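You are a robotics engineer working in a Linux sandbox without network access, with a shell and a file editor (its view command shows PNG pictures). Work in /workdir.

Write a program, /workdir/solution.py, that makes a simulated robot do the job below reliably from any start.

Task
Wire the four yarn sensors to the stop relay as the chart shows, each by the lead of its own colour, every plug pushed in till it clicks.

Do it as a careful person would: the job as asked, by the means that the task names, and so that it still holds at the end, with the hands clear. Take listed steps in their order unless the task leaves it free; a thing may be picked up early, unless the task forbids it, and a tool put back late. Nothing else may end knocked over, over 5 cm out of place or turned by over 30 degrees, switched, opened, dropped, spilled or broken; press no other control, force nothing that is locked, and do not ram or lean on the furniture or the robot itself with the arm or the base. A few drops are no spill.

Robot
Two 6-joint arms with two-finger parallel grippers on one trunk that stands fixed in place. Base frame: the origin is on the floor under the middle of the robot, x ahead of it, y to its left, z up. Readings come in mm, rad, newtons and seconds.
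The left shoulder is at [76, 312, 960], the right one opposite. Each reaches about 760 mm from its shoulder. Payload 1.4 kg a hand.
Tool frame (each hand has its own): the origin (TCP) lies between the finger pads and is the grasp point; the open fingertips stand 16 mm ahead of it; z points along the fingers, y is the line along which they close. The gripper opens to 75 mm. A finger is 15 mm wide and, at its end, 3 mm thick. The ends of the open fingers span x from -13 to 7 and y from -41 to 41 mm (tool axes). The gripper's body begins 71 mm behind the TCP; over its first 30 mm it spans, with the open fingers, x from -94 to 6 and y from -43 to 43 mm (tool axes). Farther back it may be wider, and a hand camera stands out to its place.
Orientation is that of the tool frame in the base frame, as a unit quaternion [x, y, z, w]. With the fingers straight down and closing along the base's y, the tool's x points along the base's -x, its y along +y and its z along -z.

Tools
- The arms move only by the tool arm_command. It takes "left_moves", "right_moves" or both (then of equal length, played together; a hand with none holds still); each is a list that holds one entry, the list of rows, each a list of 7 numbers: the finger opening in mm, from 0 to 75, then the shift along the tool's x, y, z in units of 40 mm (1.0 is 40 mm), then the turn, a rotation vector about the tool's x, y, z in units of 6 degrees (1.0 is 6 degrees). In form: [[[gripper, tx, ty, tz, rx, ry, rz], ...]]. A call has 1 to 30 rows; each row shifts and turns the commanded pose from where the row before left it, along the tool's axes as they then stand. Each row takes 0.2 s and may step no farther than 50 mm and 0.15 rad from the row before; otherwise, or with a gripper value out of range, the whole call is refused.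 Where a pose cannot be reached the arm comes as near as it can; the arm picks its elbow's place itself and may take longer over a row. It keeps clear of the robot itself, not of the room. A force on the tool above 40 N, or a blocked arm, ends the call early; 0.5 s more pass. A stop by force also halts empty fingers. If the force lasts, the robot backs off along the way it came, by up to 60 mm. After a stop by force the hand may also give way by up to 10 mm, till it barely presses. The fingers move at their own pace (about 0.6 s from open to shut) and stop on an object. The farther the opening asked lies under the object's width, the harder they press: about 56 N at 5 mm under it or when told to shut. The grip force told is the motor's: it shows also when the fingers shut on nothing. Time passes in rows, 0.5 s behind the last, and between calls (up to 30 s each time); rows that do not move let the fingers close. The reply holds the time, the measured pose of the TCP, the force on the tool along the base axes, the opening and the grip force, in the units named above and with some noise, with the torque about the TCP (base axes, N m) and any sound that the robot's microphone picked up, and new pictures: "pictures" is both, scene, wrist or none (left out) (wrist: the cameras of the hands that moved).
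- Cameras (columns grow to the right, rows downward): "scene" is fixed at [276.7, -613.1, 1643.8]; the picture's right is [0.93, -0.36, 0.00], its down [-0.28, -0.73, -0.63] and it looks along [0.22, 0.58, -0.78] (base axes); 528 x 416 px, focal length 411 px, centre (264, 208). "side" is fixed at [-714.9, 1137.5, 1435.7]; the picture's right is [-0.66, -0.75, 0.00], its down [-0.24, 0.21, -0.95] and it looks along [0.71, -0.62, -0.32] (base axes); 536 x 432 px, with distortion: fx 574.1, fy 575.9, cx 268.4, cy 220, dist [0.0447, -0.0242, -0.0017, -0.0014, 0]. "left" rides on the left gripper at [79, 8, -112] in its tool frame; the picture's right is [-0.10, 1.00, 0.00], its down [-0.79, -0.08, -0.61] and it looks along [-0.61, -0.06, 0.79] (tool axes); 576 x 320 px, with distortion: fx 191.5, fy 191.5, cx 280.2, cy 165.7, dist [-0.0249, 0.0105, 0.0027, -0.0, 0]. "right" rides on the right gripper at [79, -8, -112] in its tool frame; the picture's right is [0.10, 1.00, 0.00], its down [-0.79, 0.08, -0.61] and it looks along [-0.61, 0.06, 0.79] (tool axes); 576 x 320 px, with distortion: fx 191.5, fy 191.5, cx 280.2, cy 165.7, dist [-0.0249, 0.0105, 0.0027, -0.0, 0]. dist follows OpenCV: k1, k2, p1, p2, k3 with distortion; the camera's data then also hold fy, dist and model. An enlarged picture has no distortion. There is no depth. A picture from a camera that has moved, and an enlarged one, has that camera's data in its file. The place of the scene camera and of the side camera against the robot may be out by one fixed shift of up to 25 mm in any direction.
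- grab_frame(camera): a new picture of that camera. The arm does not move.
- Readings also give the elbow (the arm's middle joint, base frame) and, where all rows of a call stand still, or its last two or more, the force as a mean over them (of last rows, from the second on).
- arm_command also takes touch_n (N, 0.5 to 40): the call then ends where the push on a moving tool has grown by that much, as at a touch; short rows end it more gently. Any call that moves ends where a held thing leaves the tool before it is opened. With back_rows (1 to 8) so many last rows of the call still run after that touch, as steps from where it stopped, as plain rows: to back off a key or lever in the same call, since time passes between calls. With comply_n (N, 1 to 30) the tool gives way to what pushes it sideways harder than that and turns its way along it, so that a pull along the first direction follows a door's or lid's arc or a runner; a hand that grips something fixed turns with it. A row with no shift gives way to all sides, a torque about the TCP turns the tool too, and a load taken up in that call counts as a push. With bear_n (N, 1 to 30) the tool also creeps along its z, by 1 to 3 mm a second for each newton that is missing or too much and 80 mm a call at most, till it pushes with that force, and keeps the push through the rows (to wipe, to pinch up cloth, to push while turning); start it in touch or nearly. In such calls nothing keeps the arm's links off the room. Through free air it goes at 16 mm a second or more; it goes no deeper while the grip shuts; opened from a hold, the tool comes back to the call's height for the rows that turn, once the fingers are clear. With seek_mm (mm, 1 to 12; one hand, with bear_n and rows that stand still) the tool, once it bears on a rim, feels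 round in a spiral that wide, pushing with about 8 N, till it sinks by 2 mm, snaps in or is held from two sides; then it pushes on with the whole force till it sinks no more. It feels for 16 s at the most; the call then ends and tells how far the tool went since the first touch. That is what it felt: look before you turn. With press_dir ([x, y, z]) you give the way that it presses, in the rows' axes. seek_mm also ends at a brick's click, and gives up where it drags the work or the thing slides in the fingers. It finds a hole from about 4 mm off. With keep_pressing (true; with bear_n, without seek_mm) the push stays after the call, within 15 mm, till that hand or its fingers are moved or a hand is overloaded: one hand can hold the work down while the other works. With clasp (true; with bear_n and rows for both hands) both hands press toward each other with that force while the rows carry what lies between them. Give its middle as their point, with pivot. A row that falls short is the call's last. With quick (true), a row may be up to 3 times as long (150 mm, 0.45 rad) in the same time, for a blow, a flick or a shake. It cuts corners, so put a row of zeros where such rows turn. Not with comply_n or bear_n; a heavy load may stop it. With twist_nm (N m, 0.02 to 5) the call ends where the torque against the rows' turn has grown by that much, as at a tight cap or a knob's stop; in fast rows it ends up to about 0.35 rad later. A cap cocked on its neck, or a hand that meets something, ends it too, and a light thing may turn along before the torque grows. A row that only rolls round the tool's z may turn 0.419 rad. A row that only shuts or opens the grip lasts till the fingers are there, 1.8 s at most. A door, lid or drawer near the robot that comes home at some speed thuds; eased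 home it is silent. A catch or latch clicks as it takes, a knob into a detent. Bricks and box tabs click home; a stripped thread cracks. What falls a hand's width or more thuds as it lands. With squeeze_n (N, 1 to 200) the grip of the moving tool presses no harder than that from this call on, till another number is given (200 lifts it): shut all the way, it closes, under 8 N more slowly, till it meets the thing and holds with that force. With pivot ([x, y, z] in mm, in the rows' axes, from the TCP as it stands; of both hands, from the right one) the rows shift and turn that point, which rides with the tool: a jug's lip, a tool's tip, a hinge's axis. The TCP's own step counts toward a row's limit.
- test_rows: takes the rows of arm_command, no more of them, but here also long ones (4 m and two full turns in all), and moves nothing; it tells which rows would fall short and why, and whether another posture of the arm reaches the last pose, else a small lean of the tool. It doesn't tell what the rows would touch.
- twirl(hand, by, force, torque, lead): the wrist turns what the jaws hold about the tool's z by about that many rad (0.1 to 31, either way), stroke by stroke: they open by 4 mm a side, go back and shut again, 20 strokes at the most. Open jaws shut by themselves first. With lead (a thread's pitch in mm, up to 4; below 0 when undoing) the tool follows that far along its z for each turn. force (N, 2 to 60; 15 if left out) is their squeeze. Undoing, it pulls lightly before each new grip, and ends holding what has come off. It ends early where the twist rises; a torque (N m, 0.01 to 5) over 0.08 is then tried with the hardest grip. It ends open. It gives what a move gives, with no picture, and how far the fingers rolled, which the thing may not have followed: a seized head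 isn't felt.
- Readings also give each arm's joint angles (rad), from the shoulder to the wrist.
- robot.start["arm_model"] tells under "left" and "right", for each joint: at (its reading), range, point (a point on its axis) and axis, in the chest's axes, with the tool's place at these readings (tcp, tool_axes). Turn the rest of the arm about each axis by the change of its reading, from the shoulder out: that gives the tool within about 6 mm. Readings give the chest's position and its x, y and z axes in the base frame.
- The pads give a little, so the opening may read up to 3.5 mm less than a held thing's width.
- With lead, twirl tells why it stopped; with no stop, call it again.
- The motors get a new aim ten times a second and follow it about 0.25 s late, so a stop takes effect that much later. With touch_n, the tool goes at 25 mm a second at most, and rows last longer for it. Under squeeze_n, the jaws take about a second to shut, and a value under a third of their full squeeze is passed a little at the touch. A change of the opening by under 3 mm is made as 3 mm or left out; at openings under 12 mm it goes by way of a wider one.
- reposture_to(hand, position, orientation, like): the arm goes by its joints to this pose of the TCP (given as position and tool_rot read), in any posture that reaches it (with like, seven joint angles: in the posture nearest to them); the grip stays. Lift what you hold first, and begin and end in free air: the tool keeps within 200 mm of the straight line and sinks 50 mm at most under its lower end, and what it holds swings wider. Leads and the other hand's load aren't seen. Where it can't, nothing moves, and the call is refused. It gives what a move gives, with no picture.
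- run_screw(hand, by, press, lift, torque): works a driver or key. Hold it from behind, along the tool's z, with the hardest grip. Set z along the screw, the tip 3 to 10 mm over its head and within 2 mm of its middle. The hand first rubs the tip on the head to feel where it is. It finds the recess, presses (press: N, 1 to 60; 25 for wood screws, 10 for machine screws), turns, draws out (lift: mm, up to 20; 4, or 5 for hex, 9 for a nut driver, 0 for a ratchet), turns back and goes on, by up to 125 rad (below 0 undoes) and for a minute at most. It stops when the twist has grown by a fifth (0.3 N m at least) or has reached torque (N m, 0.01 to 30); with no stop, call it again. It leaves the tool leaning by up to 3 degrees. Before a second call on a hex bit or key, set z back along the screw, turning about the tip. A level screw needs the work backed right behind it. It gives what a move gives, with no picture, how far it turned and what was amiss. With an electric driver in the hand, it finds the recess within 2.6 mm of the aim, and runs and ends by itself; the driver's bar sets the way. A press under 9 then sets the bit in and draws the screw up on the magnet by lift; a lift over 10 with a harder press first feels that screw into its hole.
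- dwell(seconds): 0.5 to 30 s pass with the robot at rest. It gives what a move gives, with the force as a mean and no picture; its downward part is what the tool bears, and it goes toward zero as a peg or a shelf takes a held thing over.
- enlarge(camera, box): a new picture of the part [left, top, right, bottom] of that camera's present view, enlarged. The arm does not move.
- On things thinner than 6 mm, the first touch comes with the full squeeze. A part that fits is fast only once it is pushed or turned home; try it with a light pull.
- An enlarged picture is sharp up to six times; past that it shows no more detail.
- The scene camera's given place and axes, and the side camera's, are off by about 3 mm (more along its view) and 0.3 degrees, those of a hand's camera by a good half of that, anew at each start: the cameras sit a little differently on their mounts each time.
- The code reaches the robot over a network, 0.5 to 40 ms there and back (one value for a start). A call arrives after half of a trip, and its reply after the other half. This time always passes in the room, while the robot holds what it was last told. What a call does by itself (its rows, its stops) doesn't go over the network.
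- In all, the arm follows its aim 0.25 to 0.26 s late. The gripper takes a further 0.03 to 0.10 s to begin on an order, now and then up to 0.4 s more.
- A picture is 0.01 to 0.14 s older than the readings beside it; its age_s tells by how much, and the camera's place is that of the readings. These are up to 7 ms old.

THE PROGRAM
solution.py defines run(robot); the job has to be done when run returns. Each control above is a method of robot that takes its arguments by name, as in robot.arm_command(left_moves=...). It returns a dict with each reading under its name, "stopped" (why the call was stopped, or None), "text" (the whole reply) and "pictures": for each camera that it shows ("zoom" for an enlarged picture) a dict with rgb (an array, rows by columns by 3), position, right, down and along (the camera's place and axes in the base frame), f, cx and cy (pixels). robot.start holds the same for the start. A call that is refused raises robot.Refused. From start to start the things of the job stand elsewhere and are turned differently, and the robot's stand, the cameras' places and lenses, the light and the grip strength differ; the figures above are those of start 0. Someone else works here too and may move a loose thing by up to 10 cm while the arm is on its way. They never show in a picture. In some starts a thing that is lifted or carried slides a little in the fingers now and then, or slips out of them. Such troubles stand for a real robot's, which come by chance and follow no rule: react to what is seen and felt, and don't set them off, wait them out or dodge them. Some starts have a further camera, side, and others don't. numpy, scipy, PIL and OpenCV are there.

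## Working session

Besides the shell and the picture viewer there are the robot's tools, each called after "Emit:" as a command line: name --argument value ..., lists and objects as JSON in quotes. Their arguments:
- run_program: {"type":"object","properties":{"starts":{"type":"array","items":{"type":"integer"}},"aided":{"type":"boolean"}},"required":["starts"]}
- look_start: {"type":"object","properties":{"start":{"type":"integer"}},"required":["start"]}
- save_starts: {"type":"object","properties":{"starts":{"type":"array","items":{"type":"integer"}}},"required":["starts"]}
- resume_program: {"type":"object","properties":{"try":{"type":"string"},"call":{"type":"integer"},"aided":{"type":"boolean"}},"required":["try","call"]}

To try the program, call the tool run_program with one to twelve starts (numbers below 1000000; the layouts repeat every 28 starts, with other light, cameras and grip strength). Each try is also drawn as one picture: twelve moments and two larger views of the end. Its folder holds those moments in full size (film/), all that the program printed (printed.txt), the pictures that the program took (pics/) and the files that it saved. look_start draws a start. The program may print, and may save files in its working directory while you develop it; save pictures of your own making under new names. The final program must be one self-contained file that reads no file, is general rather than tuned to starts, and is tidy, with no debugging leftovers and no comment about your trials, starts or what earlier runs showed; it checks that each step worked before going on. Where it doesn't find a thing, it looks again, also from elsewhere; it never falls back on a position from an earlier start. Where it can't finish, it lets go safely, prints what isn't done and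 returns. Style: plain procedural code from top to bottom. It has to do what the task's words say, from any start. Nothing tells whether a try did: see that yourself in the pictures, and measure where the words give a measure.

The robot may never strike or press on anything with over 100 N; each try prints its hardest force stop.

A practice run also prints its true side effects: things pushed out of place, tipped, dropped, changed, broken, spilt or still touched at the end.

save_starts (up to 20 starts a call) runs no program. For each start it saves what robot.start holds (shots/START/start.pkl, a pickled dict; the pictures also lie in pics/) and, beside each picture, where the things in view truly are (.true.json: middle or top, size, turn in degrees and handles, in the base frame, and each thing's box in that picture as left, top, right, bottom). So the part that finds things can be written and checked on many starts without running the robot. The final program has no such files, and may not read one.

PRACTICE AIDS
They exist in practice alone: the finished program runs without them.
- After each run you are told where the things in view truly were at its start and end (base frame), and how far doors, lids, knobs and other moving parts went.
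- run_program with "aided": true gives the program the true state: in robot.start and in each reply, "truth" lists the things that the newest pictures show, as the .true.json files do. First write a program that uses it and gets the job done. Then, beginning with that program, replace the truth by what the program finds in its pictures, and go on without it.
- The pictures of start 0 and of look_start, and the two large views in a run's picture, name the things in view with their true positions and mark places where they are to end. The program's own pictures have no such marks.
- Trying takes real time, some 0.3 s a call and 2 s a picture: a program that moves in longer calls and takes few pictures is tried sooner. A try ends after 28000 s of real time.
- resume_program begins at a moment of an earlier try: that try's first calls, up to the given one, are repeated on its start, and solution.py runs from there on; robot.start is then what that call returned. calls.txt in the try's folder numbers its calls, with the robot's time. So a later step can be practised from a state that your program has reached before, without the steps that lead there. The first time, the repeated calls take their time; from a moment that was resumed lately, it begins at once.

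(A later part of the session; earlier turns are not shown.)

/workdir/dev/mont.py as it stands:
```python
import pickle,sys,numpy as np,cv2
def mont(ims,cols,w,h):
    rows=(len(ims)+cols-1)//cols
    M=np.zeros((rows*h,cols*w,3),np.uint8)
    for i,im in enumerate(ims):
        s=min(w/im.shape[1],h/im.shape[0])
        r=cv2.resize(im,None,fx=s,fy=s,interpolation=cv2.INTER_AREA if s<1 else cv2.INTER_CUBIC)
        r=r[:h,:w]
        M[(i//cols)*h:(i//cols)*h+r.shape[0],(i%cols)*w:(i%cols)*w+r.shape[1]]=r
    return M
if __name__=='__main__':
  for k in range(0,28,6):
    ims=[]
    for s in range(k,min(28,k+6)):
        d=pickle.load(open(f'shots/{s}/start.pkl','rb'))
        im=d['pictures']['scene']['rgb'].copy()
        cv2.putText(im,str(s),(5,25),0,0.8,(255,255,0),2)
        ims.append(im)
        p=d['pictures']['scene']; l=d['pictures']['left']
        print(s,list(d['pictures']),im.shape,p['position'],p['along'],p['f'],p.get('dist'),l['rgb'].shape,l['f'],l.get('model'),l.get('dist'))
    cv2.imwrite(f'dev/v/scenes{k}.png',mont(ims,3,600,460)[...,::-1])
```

View /workdir/dev/v/scenes0.png

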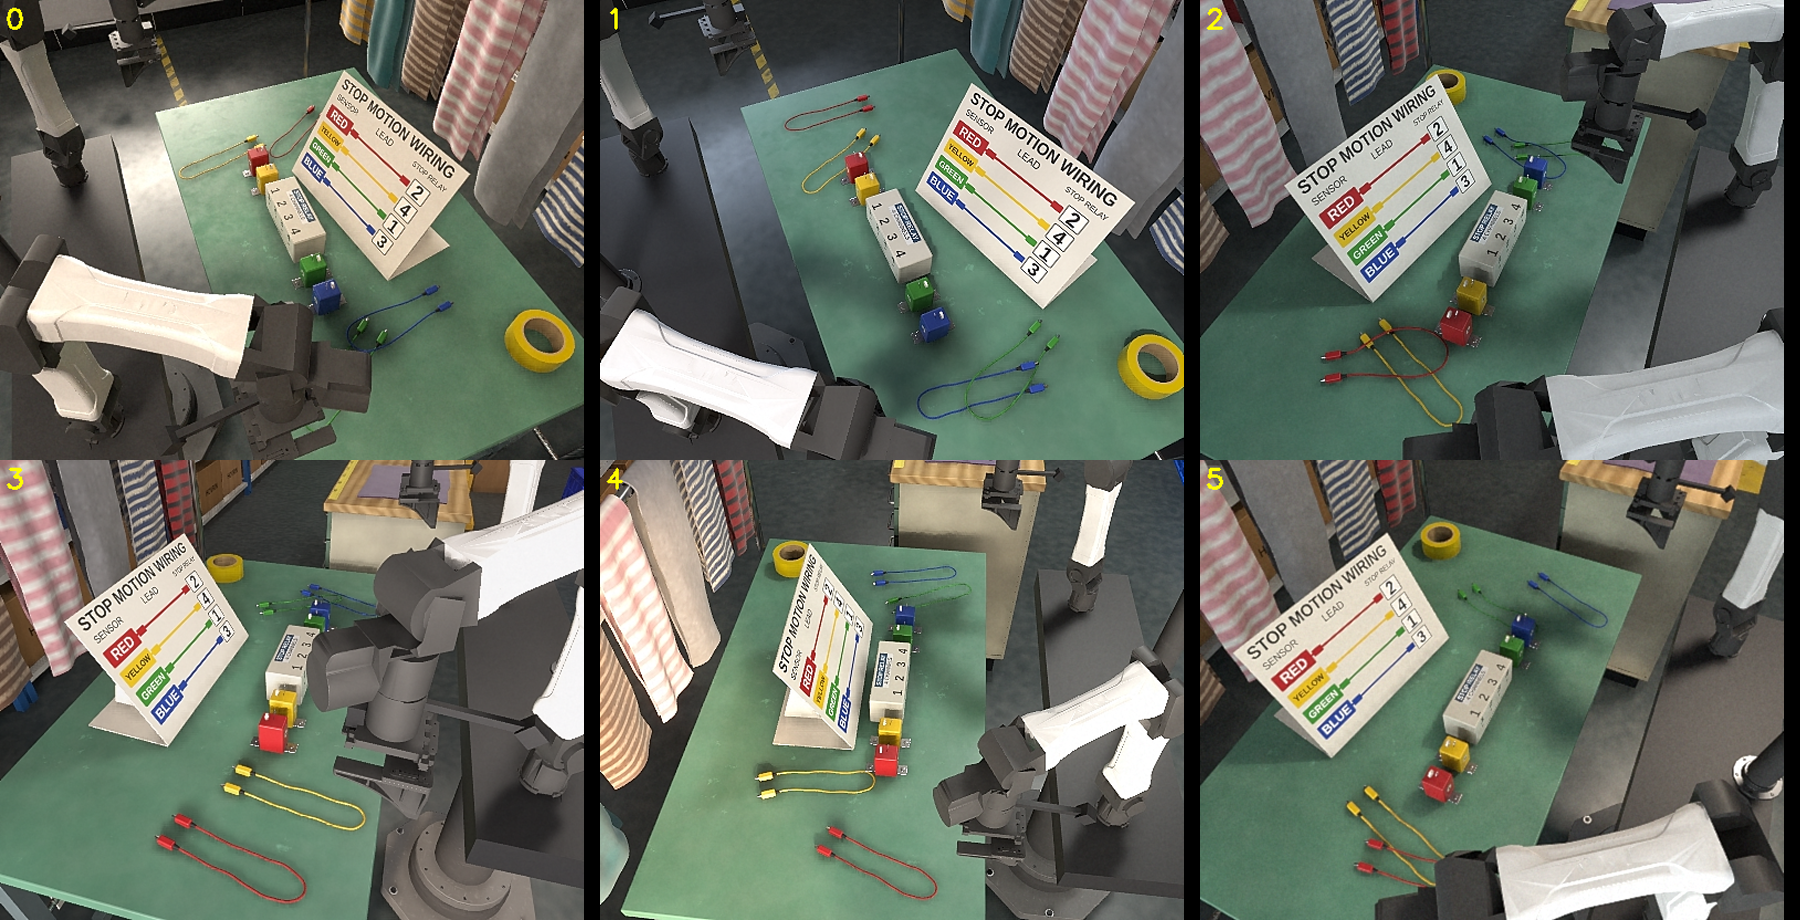

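View /workdir/dev/v/scenes6.png

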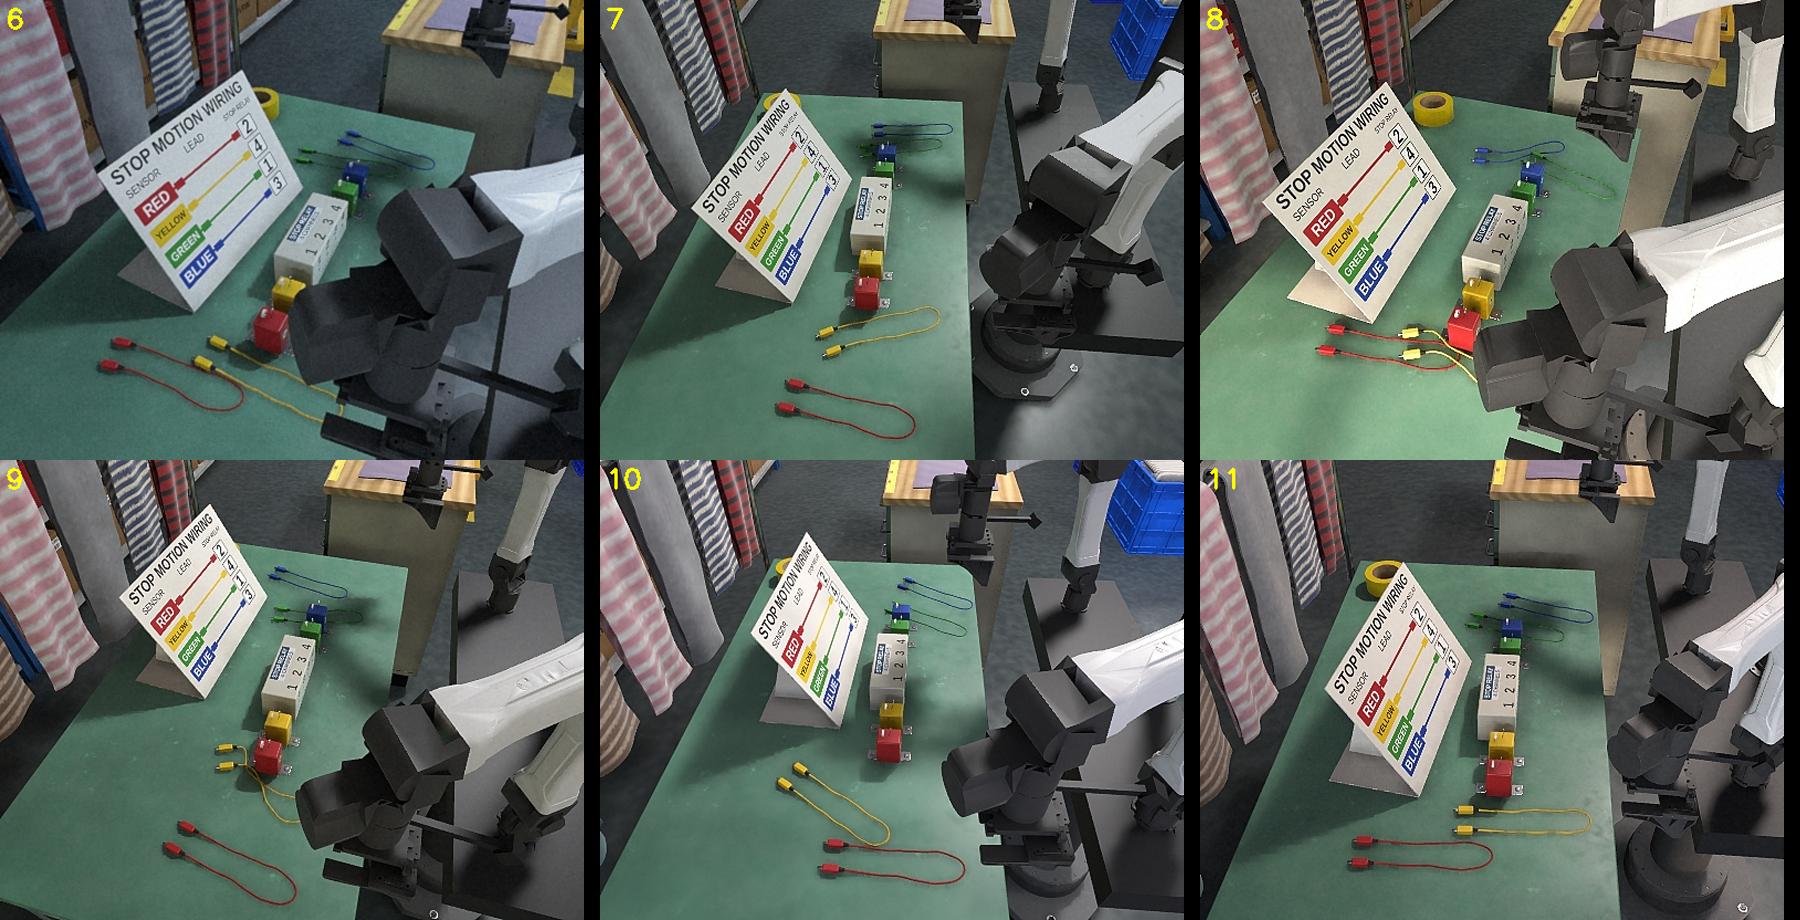

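View /workdir/dev/v/scenes12.png

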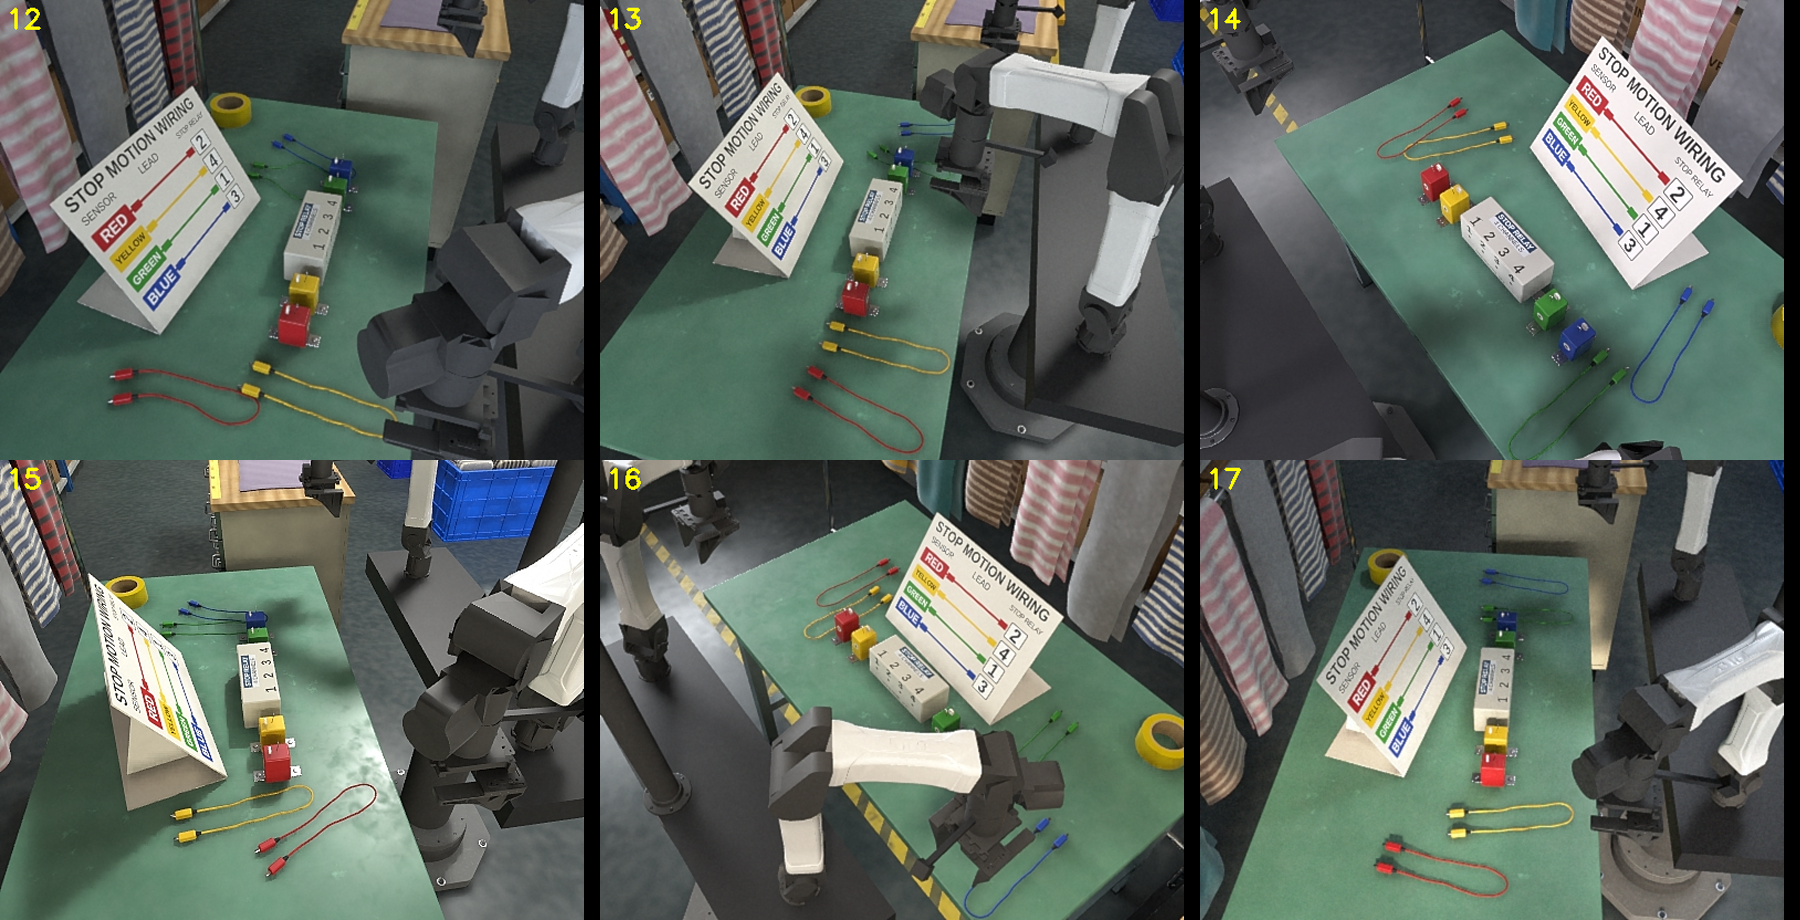

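View /workdir/dev/v/scenes18.png

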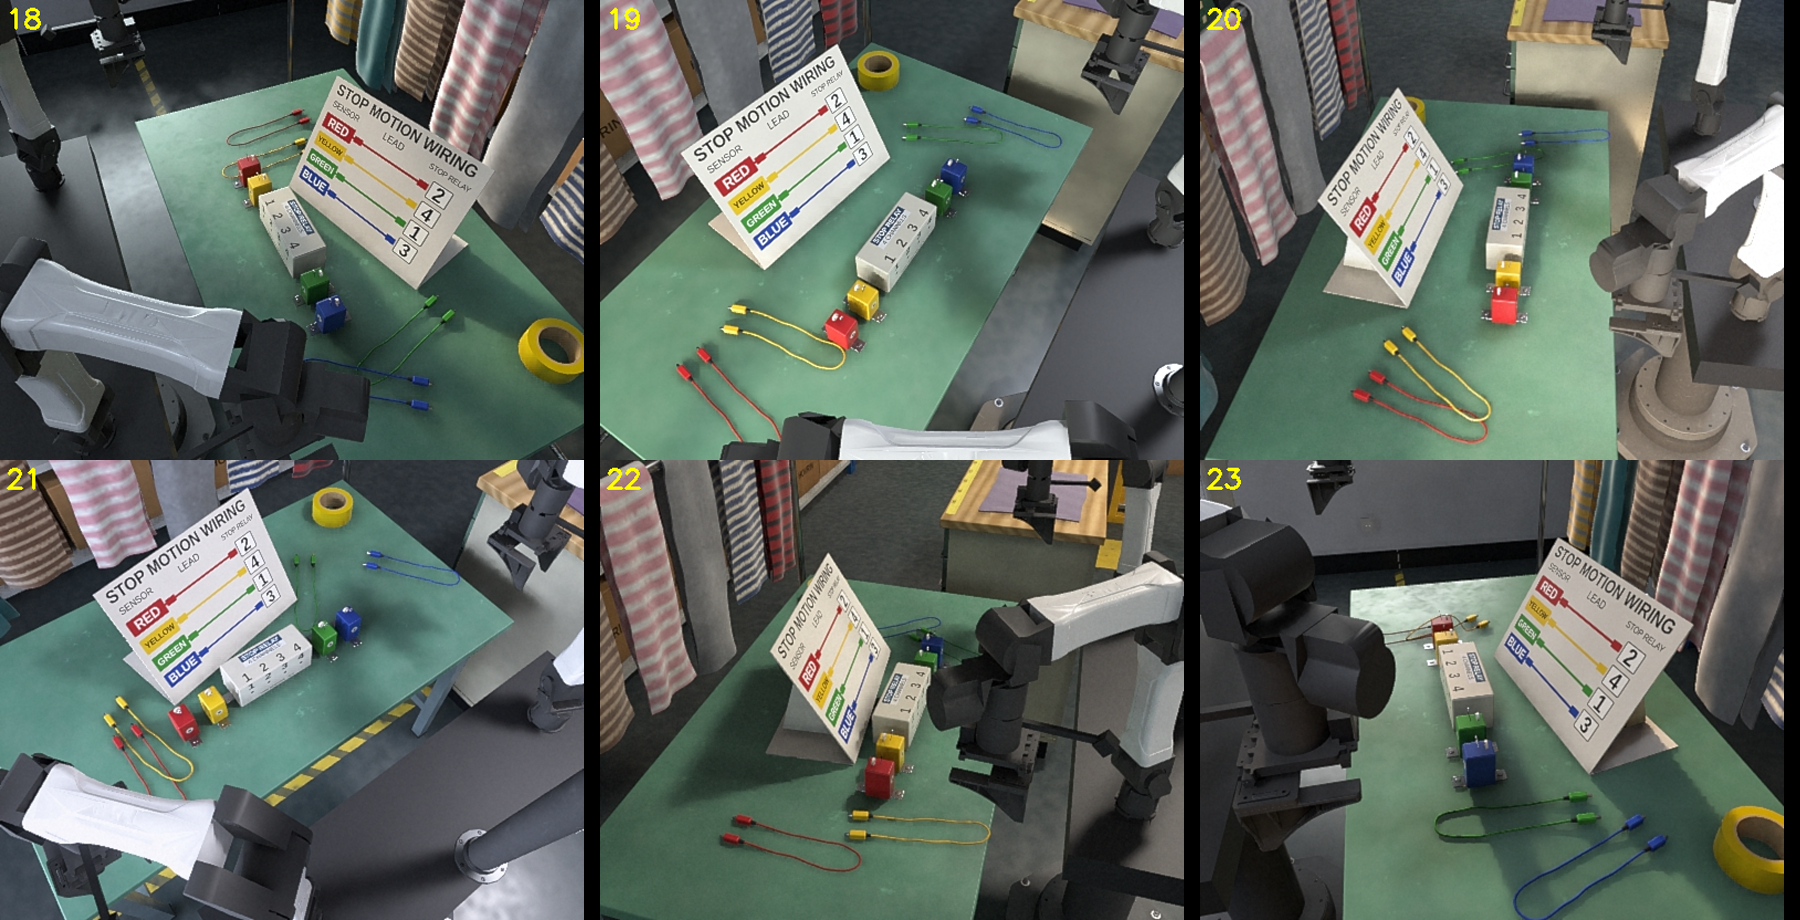

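View /workdir/dev/v/scenes24.png

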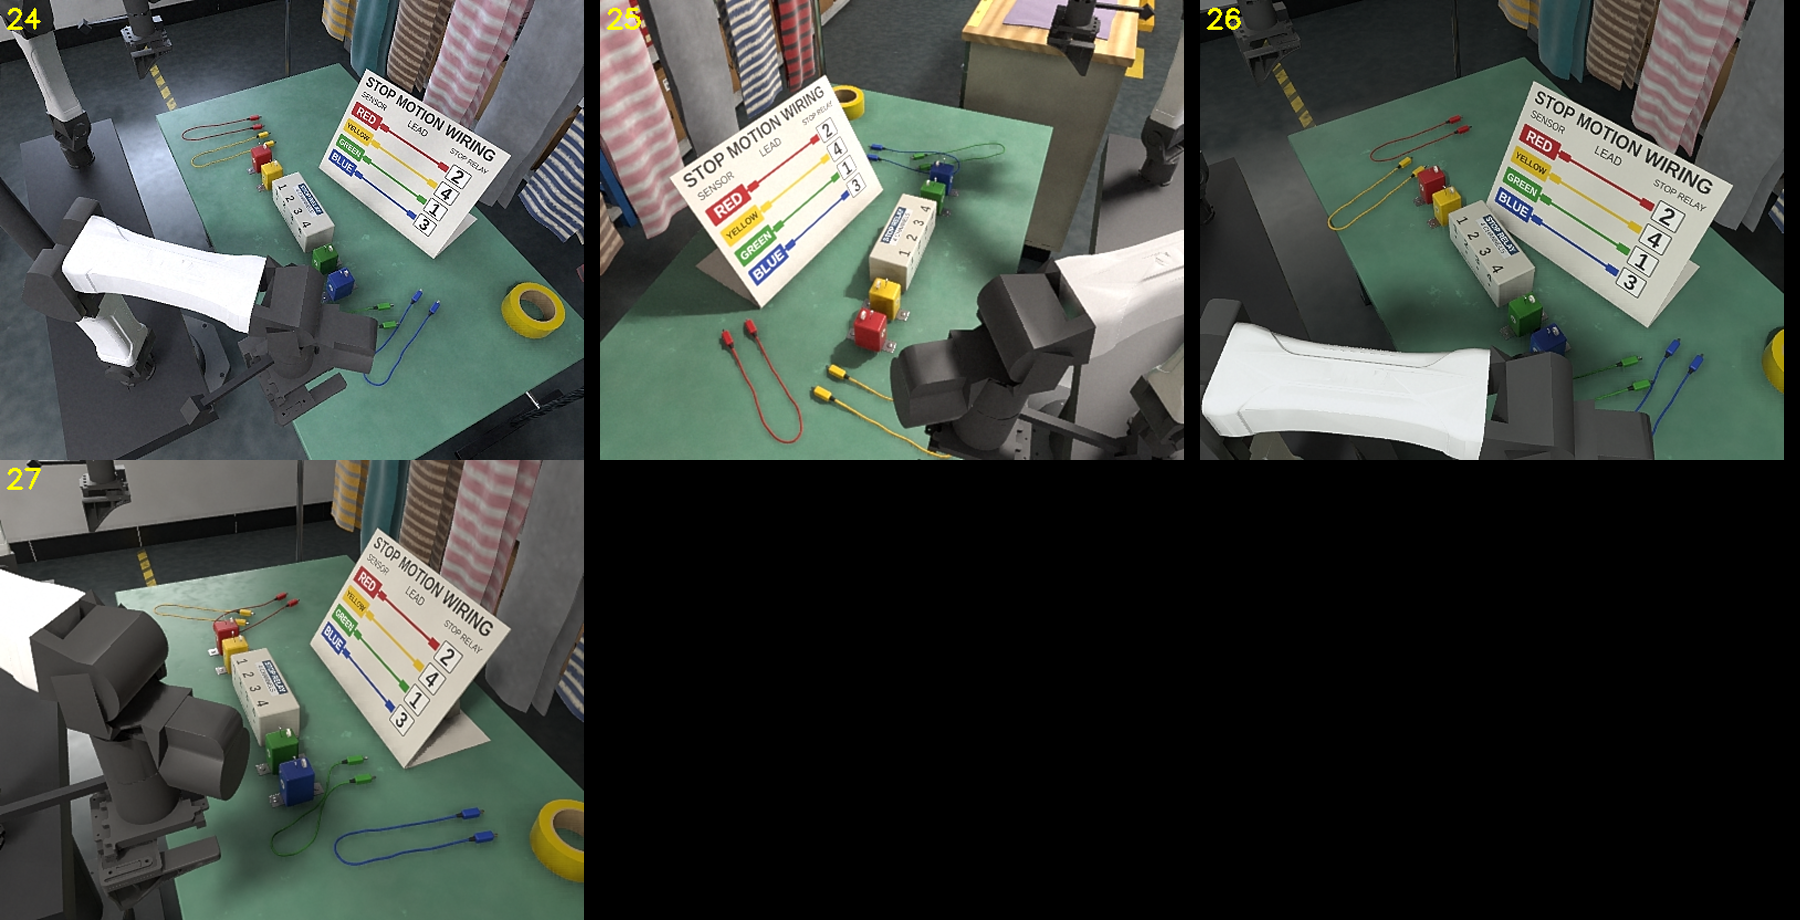

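```bash
cd /workdir; cat > dev/lst.py <<'EOF'
import json,glob,pickle
names=set()
for s in range(28):
    T={}
    for f in glob.glob(f'shots/{s}/pics/*.true.json'):
        for t in json.load(open(f))['things']:
            T[(t['name'],tuple(t.get('centre',())))]=t; names.add(t['name'])
    d=pickle.load(open(f'shots/{s}/start.pkl','rb'))
    print(s,'chest',d['chest position'][2],' '.join(f"{k[0][0]}({k[1][0]:.0f},{k[1][1]:.0f},{k[1][2]:.0f}|{(t['yaw']+180)%180-90:.0f})" for k,t in sorted(T.items()) if 'plug' in k[0]))
print(names)
EOF
python3 dev/lst.py
cat > solution.py <<'EOF'
import numpy as np, pickle
def run(robot):
    s=robot.start
    print(s.get('truth'))
    for box in ([230,160,330,240],[280,240,368,330],[420,245,480,295],[190,135,260,205]):
        r=robot.enlarge(camera='scene',box=box)
        print(r['text'], {k:(v if k!='rgb' else v.shape) for k,v in r['pictures']['zoom'].items()})
    r=robot.enlarge(camera='left',box=[180,100,380,260])
    print(r['text'], {k:(v if k!='rgb' else v.shape) for k,v in r['pictures']['zoom'].items()})
    r=robot.enlarge(camera='left',box=[0,0,576,320])
    print(r['text'], {k:(v if k!='rgb' else v.shape) for k,v in r['pictures']['zoom'].items()})
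    print(r.keys())
    r=robot.grab_frame(camera='left')
    print(r['text'],r.keys())
    print([a for a in dir(robot) if not a.startswith('_')])
EOF
```

```text
0 chest 960.1 b(750,-232,746|6) b(755,-278,746|6) g(567,-255,746|34) g(592,-294,746|34) r(750,473,746|34) r(776,435,746|34) y(534,409,746|11) y(543,364,746|11)
1 chest 960.1 b(651,-466,746|-9) b(658,-421,746|-9) g(715,-356,746|21) g(732,-399,746|21) r(626,396,746|-1) r(627,442,746|-1) y(575,312,746|34) y(601,274,746|34)
2 chest 960.0 b(663,-416,746|-24) b(682,-374,746|-24) g(573,-347,746|30) g(596,-387,746|30) r(691,351,746|34) r(716,313,746|34) y(655,220,746|-23) y(673,262,746|-23)
3 chest 960.2 b(575,-446,746|-11) b(590,-402,746|-19) g(673,-263,746|32) g(698,-302,746|32) r(614,441,746|-12) r(624,486,746|-12) y(551,311,746|-7) y(557,356,746|-7)
4 chest 960.1 b(604,-459,746|15) b(616,-503,746|15) g(536,-345,746|28) g(558,-385,746|28) r(603,347,746|-20) r(619,391,746|-20) y(765,273,746|21) y(781,230,746|21)
5 chest 959.9 b(546,-468,746|-20) b(562,-424,746|-20) g(703,-346,746|-32) g(728,-308,746|-32) r(571,426,746|8) r(577,380,746|8) y(642,293,746|-17) y(657,337,746|-17)
6 chest 960.1 b(592,-406,746|-8) b(598,-361,746|-8) g(670,-241,746|7) g(676,-287,746|7) r(744,429,746|10) r(752,384,746|10) y(599,318,746|-4) y(602,364,746|-4)
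7 chest 960.1 b(555,-280,746|8) b(561,-325,746|8) g(579,-174,746|16) g(592,-218,746|16) r(629,525,746|-9) r(636,570,746|-9) y(570,451,746|29) y(592,411,746|29)
8 chest 959.9 b(673,-297,746|11) b(682,-342,746|11) g(535,-368,746|-18) g(549,-324,746|-18) r(740,331,746|10) r(748,286,746|10) y(593,290,746|29) y(615,249,746|28)
9 chest 959.9 b(684,-473,746|-12) b(694,-428,746|-12) g(624,-235,746|4) g(627,-281,746|4) r(625,400,746|-11) r(634,446,746|-11) y(601,255,746|22) y(618,213,746|22)
10 chest 960.1 b(502,-576,746|-28) b(523,-535,746|-28) g(528,-438,746|-26) g(548,-397,746|-26) r(598,338,746|-2) r(599,384,746|-2) y(698,180,746|-32) y(722,219,746|-32)
11 chest 959.9 b(527,-389,746|-15) b(539,-345,746|-15) g(608,-292,746|-11) g(617,-247,746|-11) r(752,467,746|2) r(754,421,746|2) y(572,384,746|4) y(575,338,746|4)
12 chest 960.1 b(688,-399,746|-26) b(708,-357,746|-26) g(730,-255,746|-1) g(731,-209,746|-1) r(757,420,746|26) r(777,378,746|26) y(553,308,746|-6) y(558,353,746|-6)
13 chest 959.9 b(547,-350,746|17) b(560,-394,746|17) g(595,-260,746|-33) g(620,-222,746|-33) r(549,440,746|-14) r(560,485,746|-14) y(540,336,746|0) y(541,382,746|0)
14 chest 959.9 b(760,-284,746|16) b(772,-328,746|16) g(537,-274,746|3) g(540,-320,746|3) r(696,392,746|1) r(708,432,746|7) y(732,255,746|-23) y(748,298,746|-20)
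15 chest 959.8 b(682,-408,746|-36) b(709,-371,746|-36) g(753,-314,746|-4) g(756,-268,746|-4) r(539,419,746|34) r(551,379,746|22) y(688,342,746|6) y(695,296,746|6)
16 chest 959.9 b(528,-444,746|4) b(531,-490,746|4) g(748,-272,746|7) g(753,-318,746|7) r(750,347,746|0) r(750,393,746|0) y(662,315,746|9) y(669,270,746|9)
17 chest 960.0 b(581,-495,746|-9) b(588,-450,746|-9) g(572,-286,746|2) g(573,-332,746|2) r(699,408,746|-10) r(707,453,746|-10) y(574,367,746|11) y(583,322,746|11)
18 chest 960.0 b(588,-449,746|-36) b(615,-412,747|-37) g(733,-275,746|16) g(746,-319,746|16) r(745,436,746|4) r(747,390,746|4) y(696,311,746|1) y(697,265,746|1)
19 chest 960.0 b(573,-499,746|15) b(579,-542,746|5) g(677,-362,746|28) g(699,-402,746|28) r(720,354,746|-10) r(728,399,746|-10) y(711,286,746|22) y(729,243,746|22)
20 chest 959.9 b(511,-345,746|13) b(521,-390,746|13) g(675,-194,746|24) g(694,-236,746|24) r(736,458,746|-25) r(754,500,746|-17) y(698,352,746|-40) y(727,388,746|-39)
21 chest 960.1 b(647,-375,746|37) b(674,-412,746|37) g(757,-257,746|-36) g(784,-220,746|-36) r(572,417,746|3) r(574,370,746|6) y(634,408,746|5) y(659,367,746|10)
22 chest 959.8 b(723,-228,746|22) b(740,-271,746|22) g(562,-312,746|-25) g(581,-270,746|-25) r(736,424,746|-2) r(737,470,746|-2) y(521,399,746|12) y(531,354,746|12)
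23 chest 959.9 b(732,-376,746|20) b(747,-420,746|20) g(661,-354,746|-4) g(664,-308,746|-4) r(512,320,746|4) r(515,274,746|4) y(604,340,746|31) y(628,301,746|31)
24 chest 960.1 b(673,-373,746|24) b(691,-415,746|24) g(574,-404,746|-17) g(588,-360,746|-17) r(569,342,746|-11) r(578,387,746|-11) y(570,254,746|-2) y(572,300,746|-2)
25 chest 959.9 b(716,-280,746|6) b(721,-326,746|6) g(575,-292,746|38) g(604,-328,746|38) r(737,284,746|-37) r(765,321,746|-37) y(546,312,746|-8) y(552,357,746|-8)
26 chest 960.0 b(718,-331,746|18) b(732,-375,746|18) g(622,-358,746|-14) g(633,-313,746|-14) r(677,391,746|0) r(678,437,746|0) y(502,354,746|19) y(517,310,746|19)
27 chest 960.1 b(762,-461,746|-9) b(770,-415,746|-9) g(635,-289,746|-8) g(641,-243,746|-8) r(709,361,746|23) r(726,319,746|23) y(571,274,746|-33) y(596,313,746|-33)
{'red lead', 'green plug', 'red plug', 'green lead', 'wiring chart', 'blue lead', 'blue plug', 'yellow plug', 'yellow lead'}
```

Emit:
run_program --starts '[14]' --aided true

```text
start 14: the program ran to its end; ended at 0 s after 7 calls; force stops 0; side effects: none; picture: runs/003_start14/film.png
truly, at the start (base frame, mm): red lead middle [568.0, 403.0, 743.0]; red plug middle [708.0, 432.0, 746.0], turned -83.0 degrees; red plug middle [696.0, 392.0, 746.0], turned -89.0 degrees; yellow lead middle [615.0, 328.0, 742.0]; yellow plug middle [748.0, 298.0, 746.0], turned -110.0 degrees; yellow plug middle [732.0, 255.0, 746.0], turned -113.0 degrees; green lead middle [404.0, -304.0, 742.0]; green plug middle [537.0, -274.0, 746.0], turned -87.0 degrees; green plug middle [540.0, -320.0, 746.0], turned -87.0 degrees; blue lead middle [636.0, -342.0, 742.0]; blue plug middle [760.0, -284.0, 746.0], turned -74.0 degrees; blue plug middle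 [772.0, -328.0, 746.0], turned -74.0 degrees
truly, at the end (base frame, mm): red lead middle [568.0, 403.0, 743.0]; red plug middle [708.0, 432.0, 746.0], turned -83.0 degrees; red plug middle [696.0, 392.0, 746.0], turned -89.0 degrees; yellow lead middle [615.0, 328.0, 742.0]; yellow plug middle [748.0, 298.0, 746.0], turned -110.0 degrees; yellow plug middle [732.0, 255.0, 746.0], turned -113.0 degrees; green lead middle [404.0, -304.0, 742.0]; green plug middle [537.0, -274.0, 746.0], turned -87.0 degrees; green plug middle [540.0, -320.0, 746.0], turned -87.0 degrees; blue lead middle [636.0, -342.0, 742.0]; blue plug middle [760.0, -284.0, 746.0], turned -74.0 degrees; blue plug middle [772.0, -328.0, 746.0], turned -74.0 degrees
, 'foot_top_z': [740.0, 753.0]}, {'name': 'blue lead', 'centre': [636.0, -342.0, 742.0], 'corners': [[738.0, -290.0, 746.0], [542.0, -350.0, 742.0], [551.0, -386.0, 742.0], [750.0, -334.0, 746.0]], 'top_z': 746.0}, {'name': 'blue plug', 'centre': [760.0, -284.0, 746.0], 'size': [13.0, 13.0, 50.0], 'yaw': -74.0, 'tilt': 90, 'foot_top_z': [740.0, 753.0]}, {'name': 'blue plug', 'centre': [772.0, -328.0, 746.0], 'size': [13.0, 13.0, 50.0], 'yaw': -74.0, 'tilt': 90, 'foot_top_z': [740.0, 753.0]}]
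5.20 times; it has an f, cx and cy of its own {'position': array([ 159.7, -429. , 1716.6]), 'right': array([ 0.7936, -0.6085,  0.    ]), 'down': array([-0.5089, -0.6637, -0.5481]), 'along': array([ 0.3335,  0.435 , -0.8364]), 'f': 2513.2, 'cx': 180.8, 'cy': 249.6, 'age_s': 0.109, 'rgb': (416, 528, 3)}
4.62 times; it has an f, cx and cy of its own {'position': array([ 159.7, -429. , 1716.6]), 'right': array([ 0.7936, -0.6085,  0.    ]), 'down': array([-0.5089, -0.6637, -0.5481]), 'along': array([ 0.3335,  0.435 , -0.8364]), 'f': 2234.0, 'cx': -13.3, 'cy': -147.9, 'age_s': 0.052, 'rgb': (416, 528, 3)}
8.32 times; it has an f, cx and cy of its own {'position': array([ 159.7, -429. , 1716.6]), 'right': array([ 0.7936, -0.6085,  0.    ]), 'down': array([-0.5089, -0.6637, -0.5481]), 'along': array([ 0.3335,  0.435 , -0.8364]), 'f': 4021.1, 'cx': -1283.5, 'cy': -307.8, 'age_s': 0.062, 'rgb': (416, 528, 3)}
5.94 times; it has an f, cx and cy of its own {'position': array([ 159.7, -429. , 1716.6]), 'right': array([ 0.7936, -0.6085,  0.    ]), 'down': array([-0.5089, -0.6637, -0.5481]), 'along': array([ 0.3335,  0.435 , -0.8364]), 'f': 2872.2, 'cx': 495.8, 'cy': 433.8, 'age_s': 0.072, 'rgb': (416, 528, 3)}
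1.98 times; it has an f, cx and cy of its own {'position': array([ 184.1,  470.2, 1100.9]), 'right': array([0.0958, 0.9952, 0.0202]), 'down': array([ 0.7839, -0.0879,  0.6148]), 'along': array([ 0.6135, -0.043 , -0.7885]), 'f': 379.7, 'cx': 288.3, 'cy': 132.0, 'age_s': 0.035, 'rgb': (320, 576, 3)}
0.99 times; it has an f, cx and cy of its own {'position': array([ 184.1,  470.2, 1100.9]), 'right': array([0.0958, 0.9952, 0.0202]), 'down': array([ 0.7839, -0.088 ,  0.6147]), 'along': array([ 0.6135, -0.043 , -0.7885]), 'f': 189.0, 'cx': 280.9, 'cy': 166.9, 'age_s': 0.032, 'rgb': (320, 576, 3)}
dict_keys(['stopped', 'text', '0.99 times; it has an f, cx and cy of its own', 'truth', 'pictures'])
taken dict_keys(['stopped', 'text', 'taken', 'truth', 'pictures'])
['Refused', 'start']
```

```bash
cd /workdir; ls -R runs/003_start14 | head -60; cat runs/003_start14/calls.txt; grep -h -o '{"name": "wiring chart[^}]*}' shots/*/pics/*.true.json | head -5; cat > dev/m.py <<'EOF'
import sys,cv2,numpy as np
sys.path.insert(0,'/workdir/dev')
from mont import mont
out=sys.argv[1]; cols=int(sys.argv[2]); fs=sys.argv[3:]
ims=[cv2.imread(f) for f in fs]
w=max(i.shape[1] for i in ims); h=max(i.shape[0] for i in ims)
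for f,i in zip(fs,ims): cv2.putText(i,f.split('/')[-1][:-4],(3,14),0,0.45,(0,255,255),1)
cv2.imwrite('/workdir/dev/v/'+out+'.png',mont(ims,cols,w,h))
EOF
python3 dev/m.py a 3 runs/003_start14/pics/*zoom*.png
```

```text
runs/003_start14:
calls.txt
film
film.png
pics
printed.txt
solution.py

runs/003_start14/film:
00_0s.png
01_0s.png
02_0s.png
03_0s.png
04_0s.png
05_0s.png
06_0s.png
07_0s.png
08_0s.png
09_0s.png
10_0s.png
11_0s.png

runs/003_start14/pics:
000_left.json
000_left.png
000_right.json
000_right.png
000_scene.json
000_scene.png
000_side.json
000_side.png
001_zoom.json
001_zoom.png
002_zoom.json
002_zoom.png
003_zoom.json
003_zoom.png
004_zoom.json
004_zoom.png
005_zoom.json
005_zoom.png
006_zoom.json
006_zoom.png
007_left.json
007_left.png
1 0.1 s enlarge
2 0.1 s enlarge
3 0.1 s enlarge
4 0.1 s enlarge
5 0.1 s enlarge
6 0.1 s enlarge
7 0.1 s grab_frame
{"name": "wiring chart", "centre": [719.0, -152.0, 873.0], "size": [420.0, 193.0, 265.0], "yaw": -93.0, "tilt": 0, "foot_top_z": [740.0, 1005.0], "box": [-38, 216, 159, 344]}
{"name": "wiring chart", "centre": [719.0, -152.0, 873.0], "size": [420.0, 193.0, 265.0], "yaw": -93.0, "tilt": 0, "foot_top_z": [740.0, 1005.0], "box": [195, 187, 384, 332]}
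{"name": "wiring chart", "centre": [719.0, -152.0, 873.0], "size": [420.0, 193.0, 265.0], "yaw": -93.0, "tilt": 0, "foot_top_z": [740.0, 1005.0], "box": [136, 66, 243, 244]}
{"name": "wiring chart", "centre": [719.0, -152.0, 873.0], "size": [420.0, 193.0, 265.0], "yaw": -93.0, "tilt": 0, "foot_top_z": [740.0, 1005.0], "box": [300, 118, 456, 284]}
```

View /workdir/dev/v/a.png

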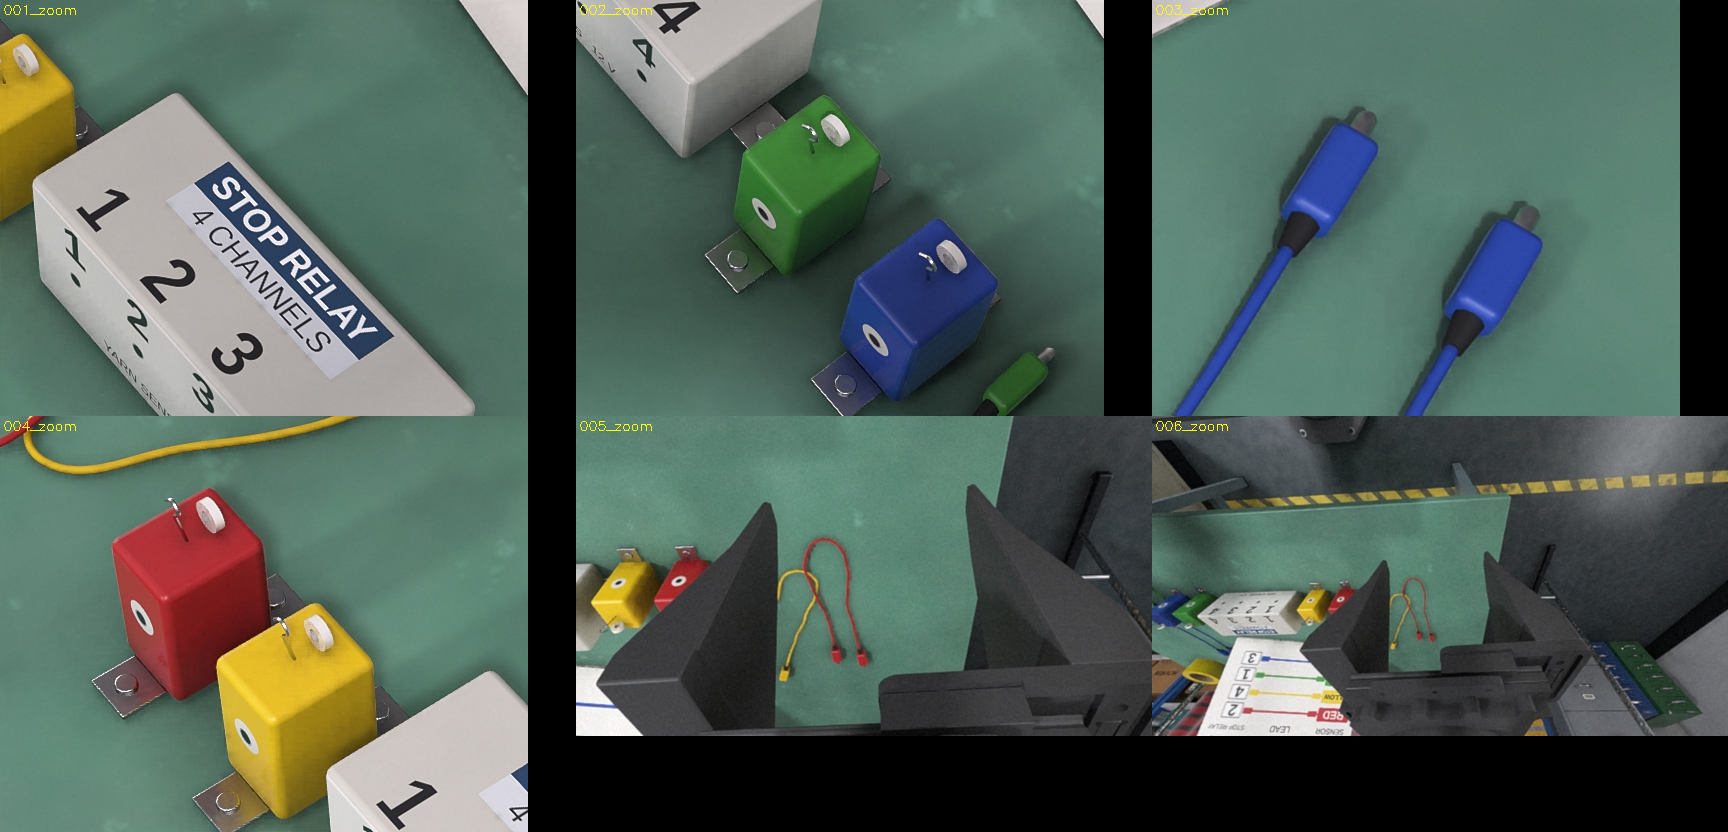

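```bash
cd /workdir; cat > dev/kin.py <<'EOF'
import numpy as np, pickle
from scipy.spatial.transform import Rotation as Rot
def fk(m,q):
    R=np.eye(3); t=np.zeros(3); ax=[];pt=[]
    for i in range(7):
        a=np.array(m['axis'][i]); p=np.array(m['point'][i])
        ax.append(R@a); pt.append(R@p+t)
        Ri=Rot.from_rotvec(a*(q[i]-m['at'][i])).as_matrix()
        t=t+R@(p-Ri@p); R=R@Ri
    return R@np.array(m['tcp'])+t, R@np.array(m['tool_axes']).T, np.array(ax), np.array(pt)
def ik(m,p,R,q0=None):
    q=np.array(m['at'] if q0 is None else q0,float); lo,hi=np.array(m['range']).T
    for it in range(60):
        P,Rm,ax,pt=fk(m,q)
        e=np.r_[p-P,200*Rot.from_matrix(R@Rm.T).as_rotvec()]
        if np.linalg.norm(e)<0.1: break
        J=np.r_[np.cross(ax,P-pt).T,200*ax.T]
        dq=np.linalg.solve(J.T@J+25*np.eye(7),J.T@e)
        q=np.clip(q+dq*min(1,0.4/max(1e-9,abs(dq).max())),lo,hi)
    return q,np.linalg.norm(e)
def tool(yaw,tilt):
    return (Rot.from_euler('z',yaw,degrees=True)*Rot.from_euler('y',180-tilt,degrees=True)).as_matrix()
if __name__=='__main__':
    d=pickle.load(open('shots/0/start.pkl','rb')); m=d['arm_model']['left']
    print(tool(0,30))
    for tilt in (0,15,25,30,35,40):
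        for yaw in (0,20,40,60,90,120,150):
            ok=[x for x in range(200,800,10) if ik(m,np.array([x,300,750-960.]),tool(yaw,tilt))[1]<1]
            print(tilt,yaw,(min(ok),max(ok)) if ok else None)
    for y in (250,100,0,-100,-200):
      for x in (380,450,550):
        print(x,y,[np.round(v,2) for v in ik(m,np.array([x,y,770-960.]),tool(0,30))])
EOF
python3 dev/kin.py
cat > solution.py <<'EOF'
import numpy as np, pickle, time, os
from scipy.spatial.transform import Rotation as Rot
def tool(yaw,tilt):
    return (Rot.from_euler('z',yaw,degrees=True)*Rot.from_euler('y',180-tilt,degrees=True))
def run(robot):
    s=robot.start
    print(os.getcwd())
    C=[np.array(s['left_position']),Rot.from_quat(s['left_tool_rot'])]
    def go(p,R,g=75,step=30,**kw):
        p=np.array(p,float)
        rv=(C[1].inv()*R).as_rotvec()
        n=int(max(1,np.ceil(np.linalg.norm(p-C[0])/step),np.ceil(np.linalg.norm(rv)/0.12)))
        rows=[];Rk=C[1]
        for i in range(n):
            rows.append([g,*(Rk.inv().apply((p-C[0])/n)/40),*(np.degrees(rv/n)/6)])
            Rk=Rk*Rot.from_rotvec(rv/n)
        t=time.time()
        r=robot.arm_command(left_moves=[[list(map(float,x)) for x in rows]],**kw)
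        C[0]=p;C[1]=R
        print('cmd',p,'err',np.round(np.array(r['left_position'])-p,1),np.round(np.degrees((Rot.from_quat(r['left_tool_rot'])*R.inv()).as_rotvec()),1),r['left_wrist_force'],r['left_grip_width'],r['stopped'],'clock',r['clock'],'real',round(time.time()-t,1))
        return r
    r=go([380,200,900],tool(0,30),pictures='both'); print(r['text'])
    r=go([380,200,900],tool(0,30))
    r=go([380,200,900],tool(0,30))
    for i in range(1,9): go([380,200+i,900],tool(0,30))
    for i in range(7,-4,-1): go([380,200+i,900],tool(0,30))
    for i in range(1,9): go([380,200,900+i],tool(0,30))
    for i in range(7,-8,-1): go([380,200,900+i],tool(0,30))
    r=go([380,100,850],tool(0,30),pictures='both')
    r=go([380,30,800],tool(0,30),pictures='both')
    t=time.time()
    robot.enlarge(camera='left',box=[140,80,420,240]); print(time.time()-t)
    r=go([380,30,800],tool(0,30),g=13)
    r=go([380,30,800],tool(0,30),g=13,pictures='both')
    robot.enlarge(camera='left',box=[210,120,350,200])
    robot.enlarge(camera='scene',box=[100,120,320,300])
    robot.enlarge(camera='side',box=[150,150,400,350])
EOF
```

```text
[[-0.8660254  0.         0.5      ]
 [ 0.         1.         0.       ]
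 [-0.5        0.        -0.8660254]]
0 0 (200, 550)
0 20 (200, 550)
0 40 (200, 560)
0 60 (200, 570)
0 90 (200, 590)
0 120 (200, 610)
0 150 None
15 0 (200, 610)
15 20 (200, 610)
15 40 (200, 610)
15 60 (200, 600)
15 90 (200, 590)
15 120 None
15 150 None
25 0 (230, 650)
25 20 (220, 650)
25 40 (210, 640)
25 60 (200, 620)
25 90 (200, 590)
25 120 None
25 150 None
30 0 (250, 670)
30 20 (240, 670)
30 40 (220, 650)
30 60 (200, 630)
30 90 (200, 590)
30 120 None
30 150 None
35 0 (270, 690)
35 20 (260, 690)
35 40 (230, 670)
35 60 (200, 640)
35 90 (200, 580)
35 120 None
35 150 None
40 0 (290, 710)
40 20 (280, 710)
40 40 (240, 680)
40 60 (200, 650)
40 90 (240, 580)
40 120 None
40 150 None
380 250 [array([ 0.18,  0.32,  0.  ,  2.47, -0.17,  1.66,  0.16]), np.float64(0.0)]
450 250 [array([ 0.14,  0.5 ,  0.  ,  2.17, -0.05,  1.64,  0.12]), np.float64(0.0)]
550 250 [array([0.11, 0.78, 0.  , 1.65, 0.19, 1.63, 0.1 ]), np.float64(0.02)]
380 100 [array([0.63, 0.49, 0.  , 2.18, 0.04, 1.87, 0.56]), np.float64(0.03)]
450 100 [array([0.53, 0.64, 0.  , 1.9 , 0.13, 1.82, 0.47]), np.float64(0.0)]
550 100 [array([0.42, 0.92, 0.  , 1.38, 0.36, 1.78, 0.37]), np.float64(0.01)]
380 0 [array([0.83, 0.68, 0.  , 1.82, 0.27, 1.95, 0.76]), np.float64(0.0)]
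450 0 [array([0.72, 0.83, 0.  , 1.55, 0.36, 1.91, 0.65]), np.float64(0.0)]
550 0 [array([0.59, 1.15, 0.  , 0.92, 0.62, 1.85, 0.53]), np.float64(0.09)]
380 -100 [array([0.97, 0.95, 0.  , 1.31, 0.57, 2.  , 0.9 ]), np.float64(0.04)]
450 -100 [array([0.86, 1.13, 0.  , 0.95, 0.7 , 1.96, 0.79]), np.float64(0.0)]
550 -100 [array([0.73, 1.57, 0.  , 0.09, 1.07, 1.91, 0.66]), np.float64(35.54)]
380 -200 [array([1.07, 1.58, 0.  , 0.03, 1.25, 2.02, 1.  ]), np.float64(17.64)]
450 -200 [array([0.97, 1.39, 0.  , 0.45, 0.97, 1.99, 0.89]), np.float64(48.48)]
550 -200 [array([0.84, 1.55, 0.  , 0.15, 1.04, 1.95, 0.76]), np.float64(103.1)]
```

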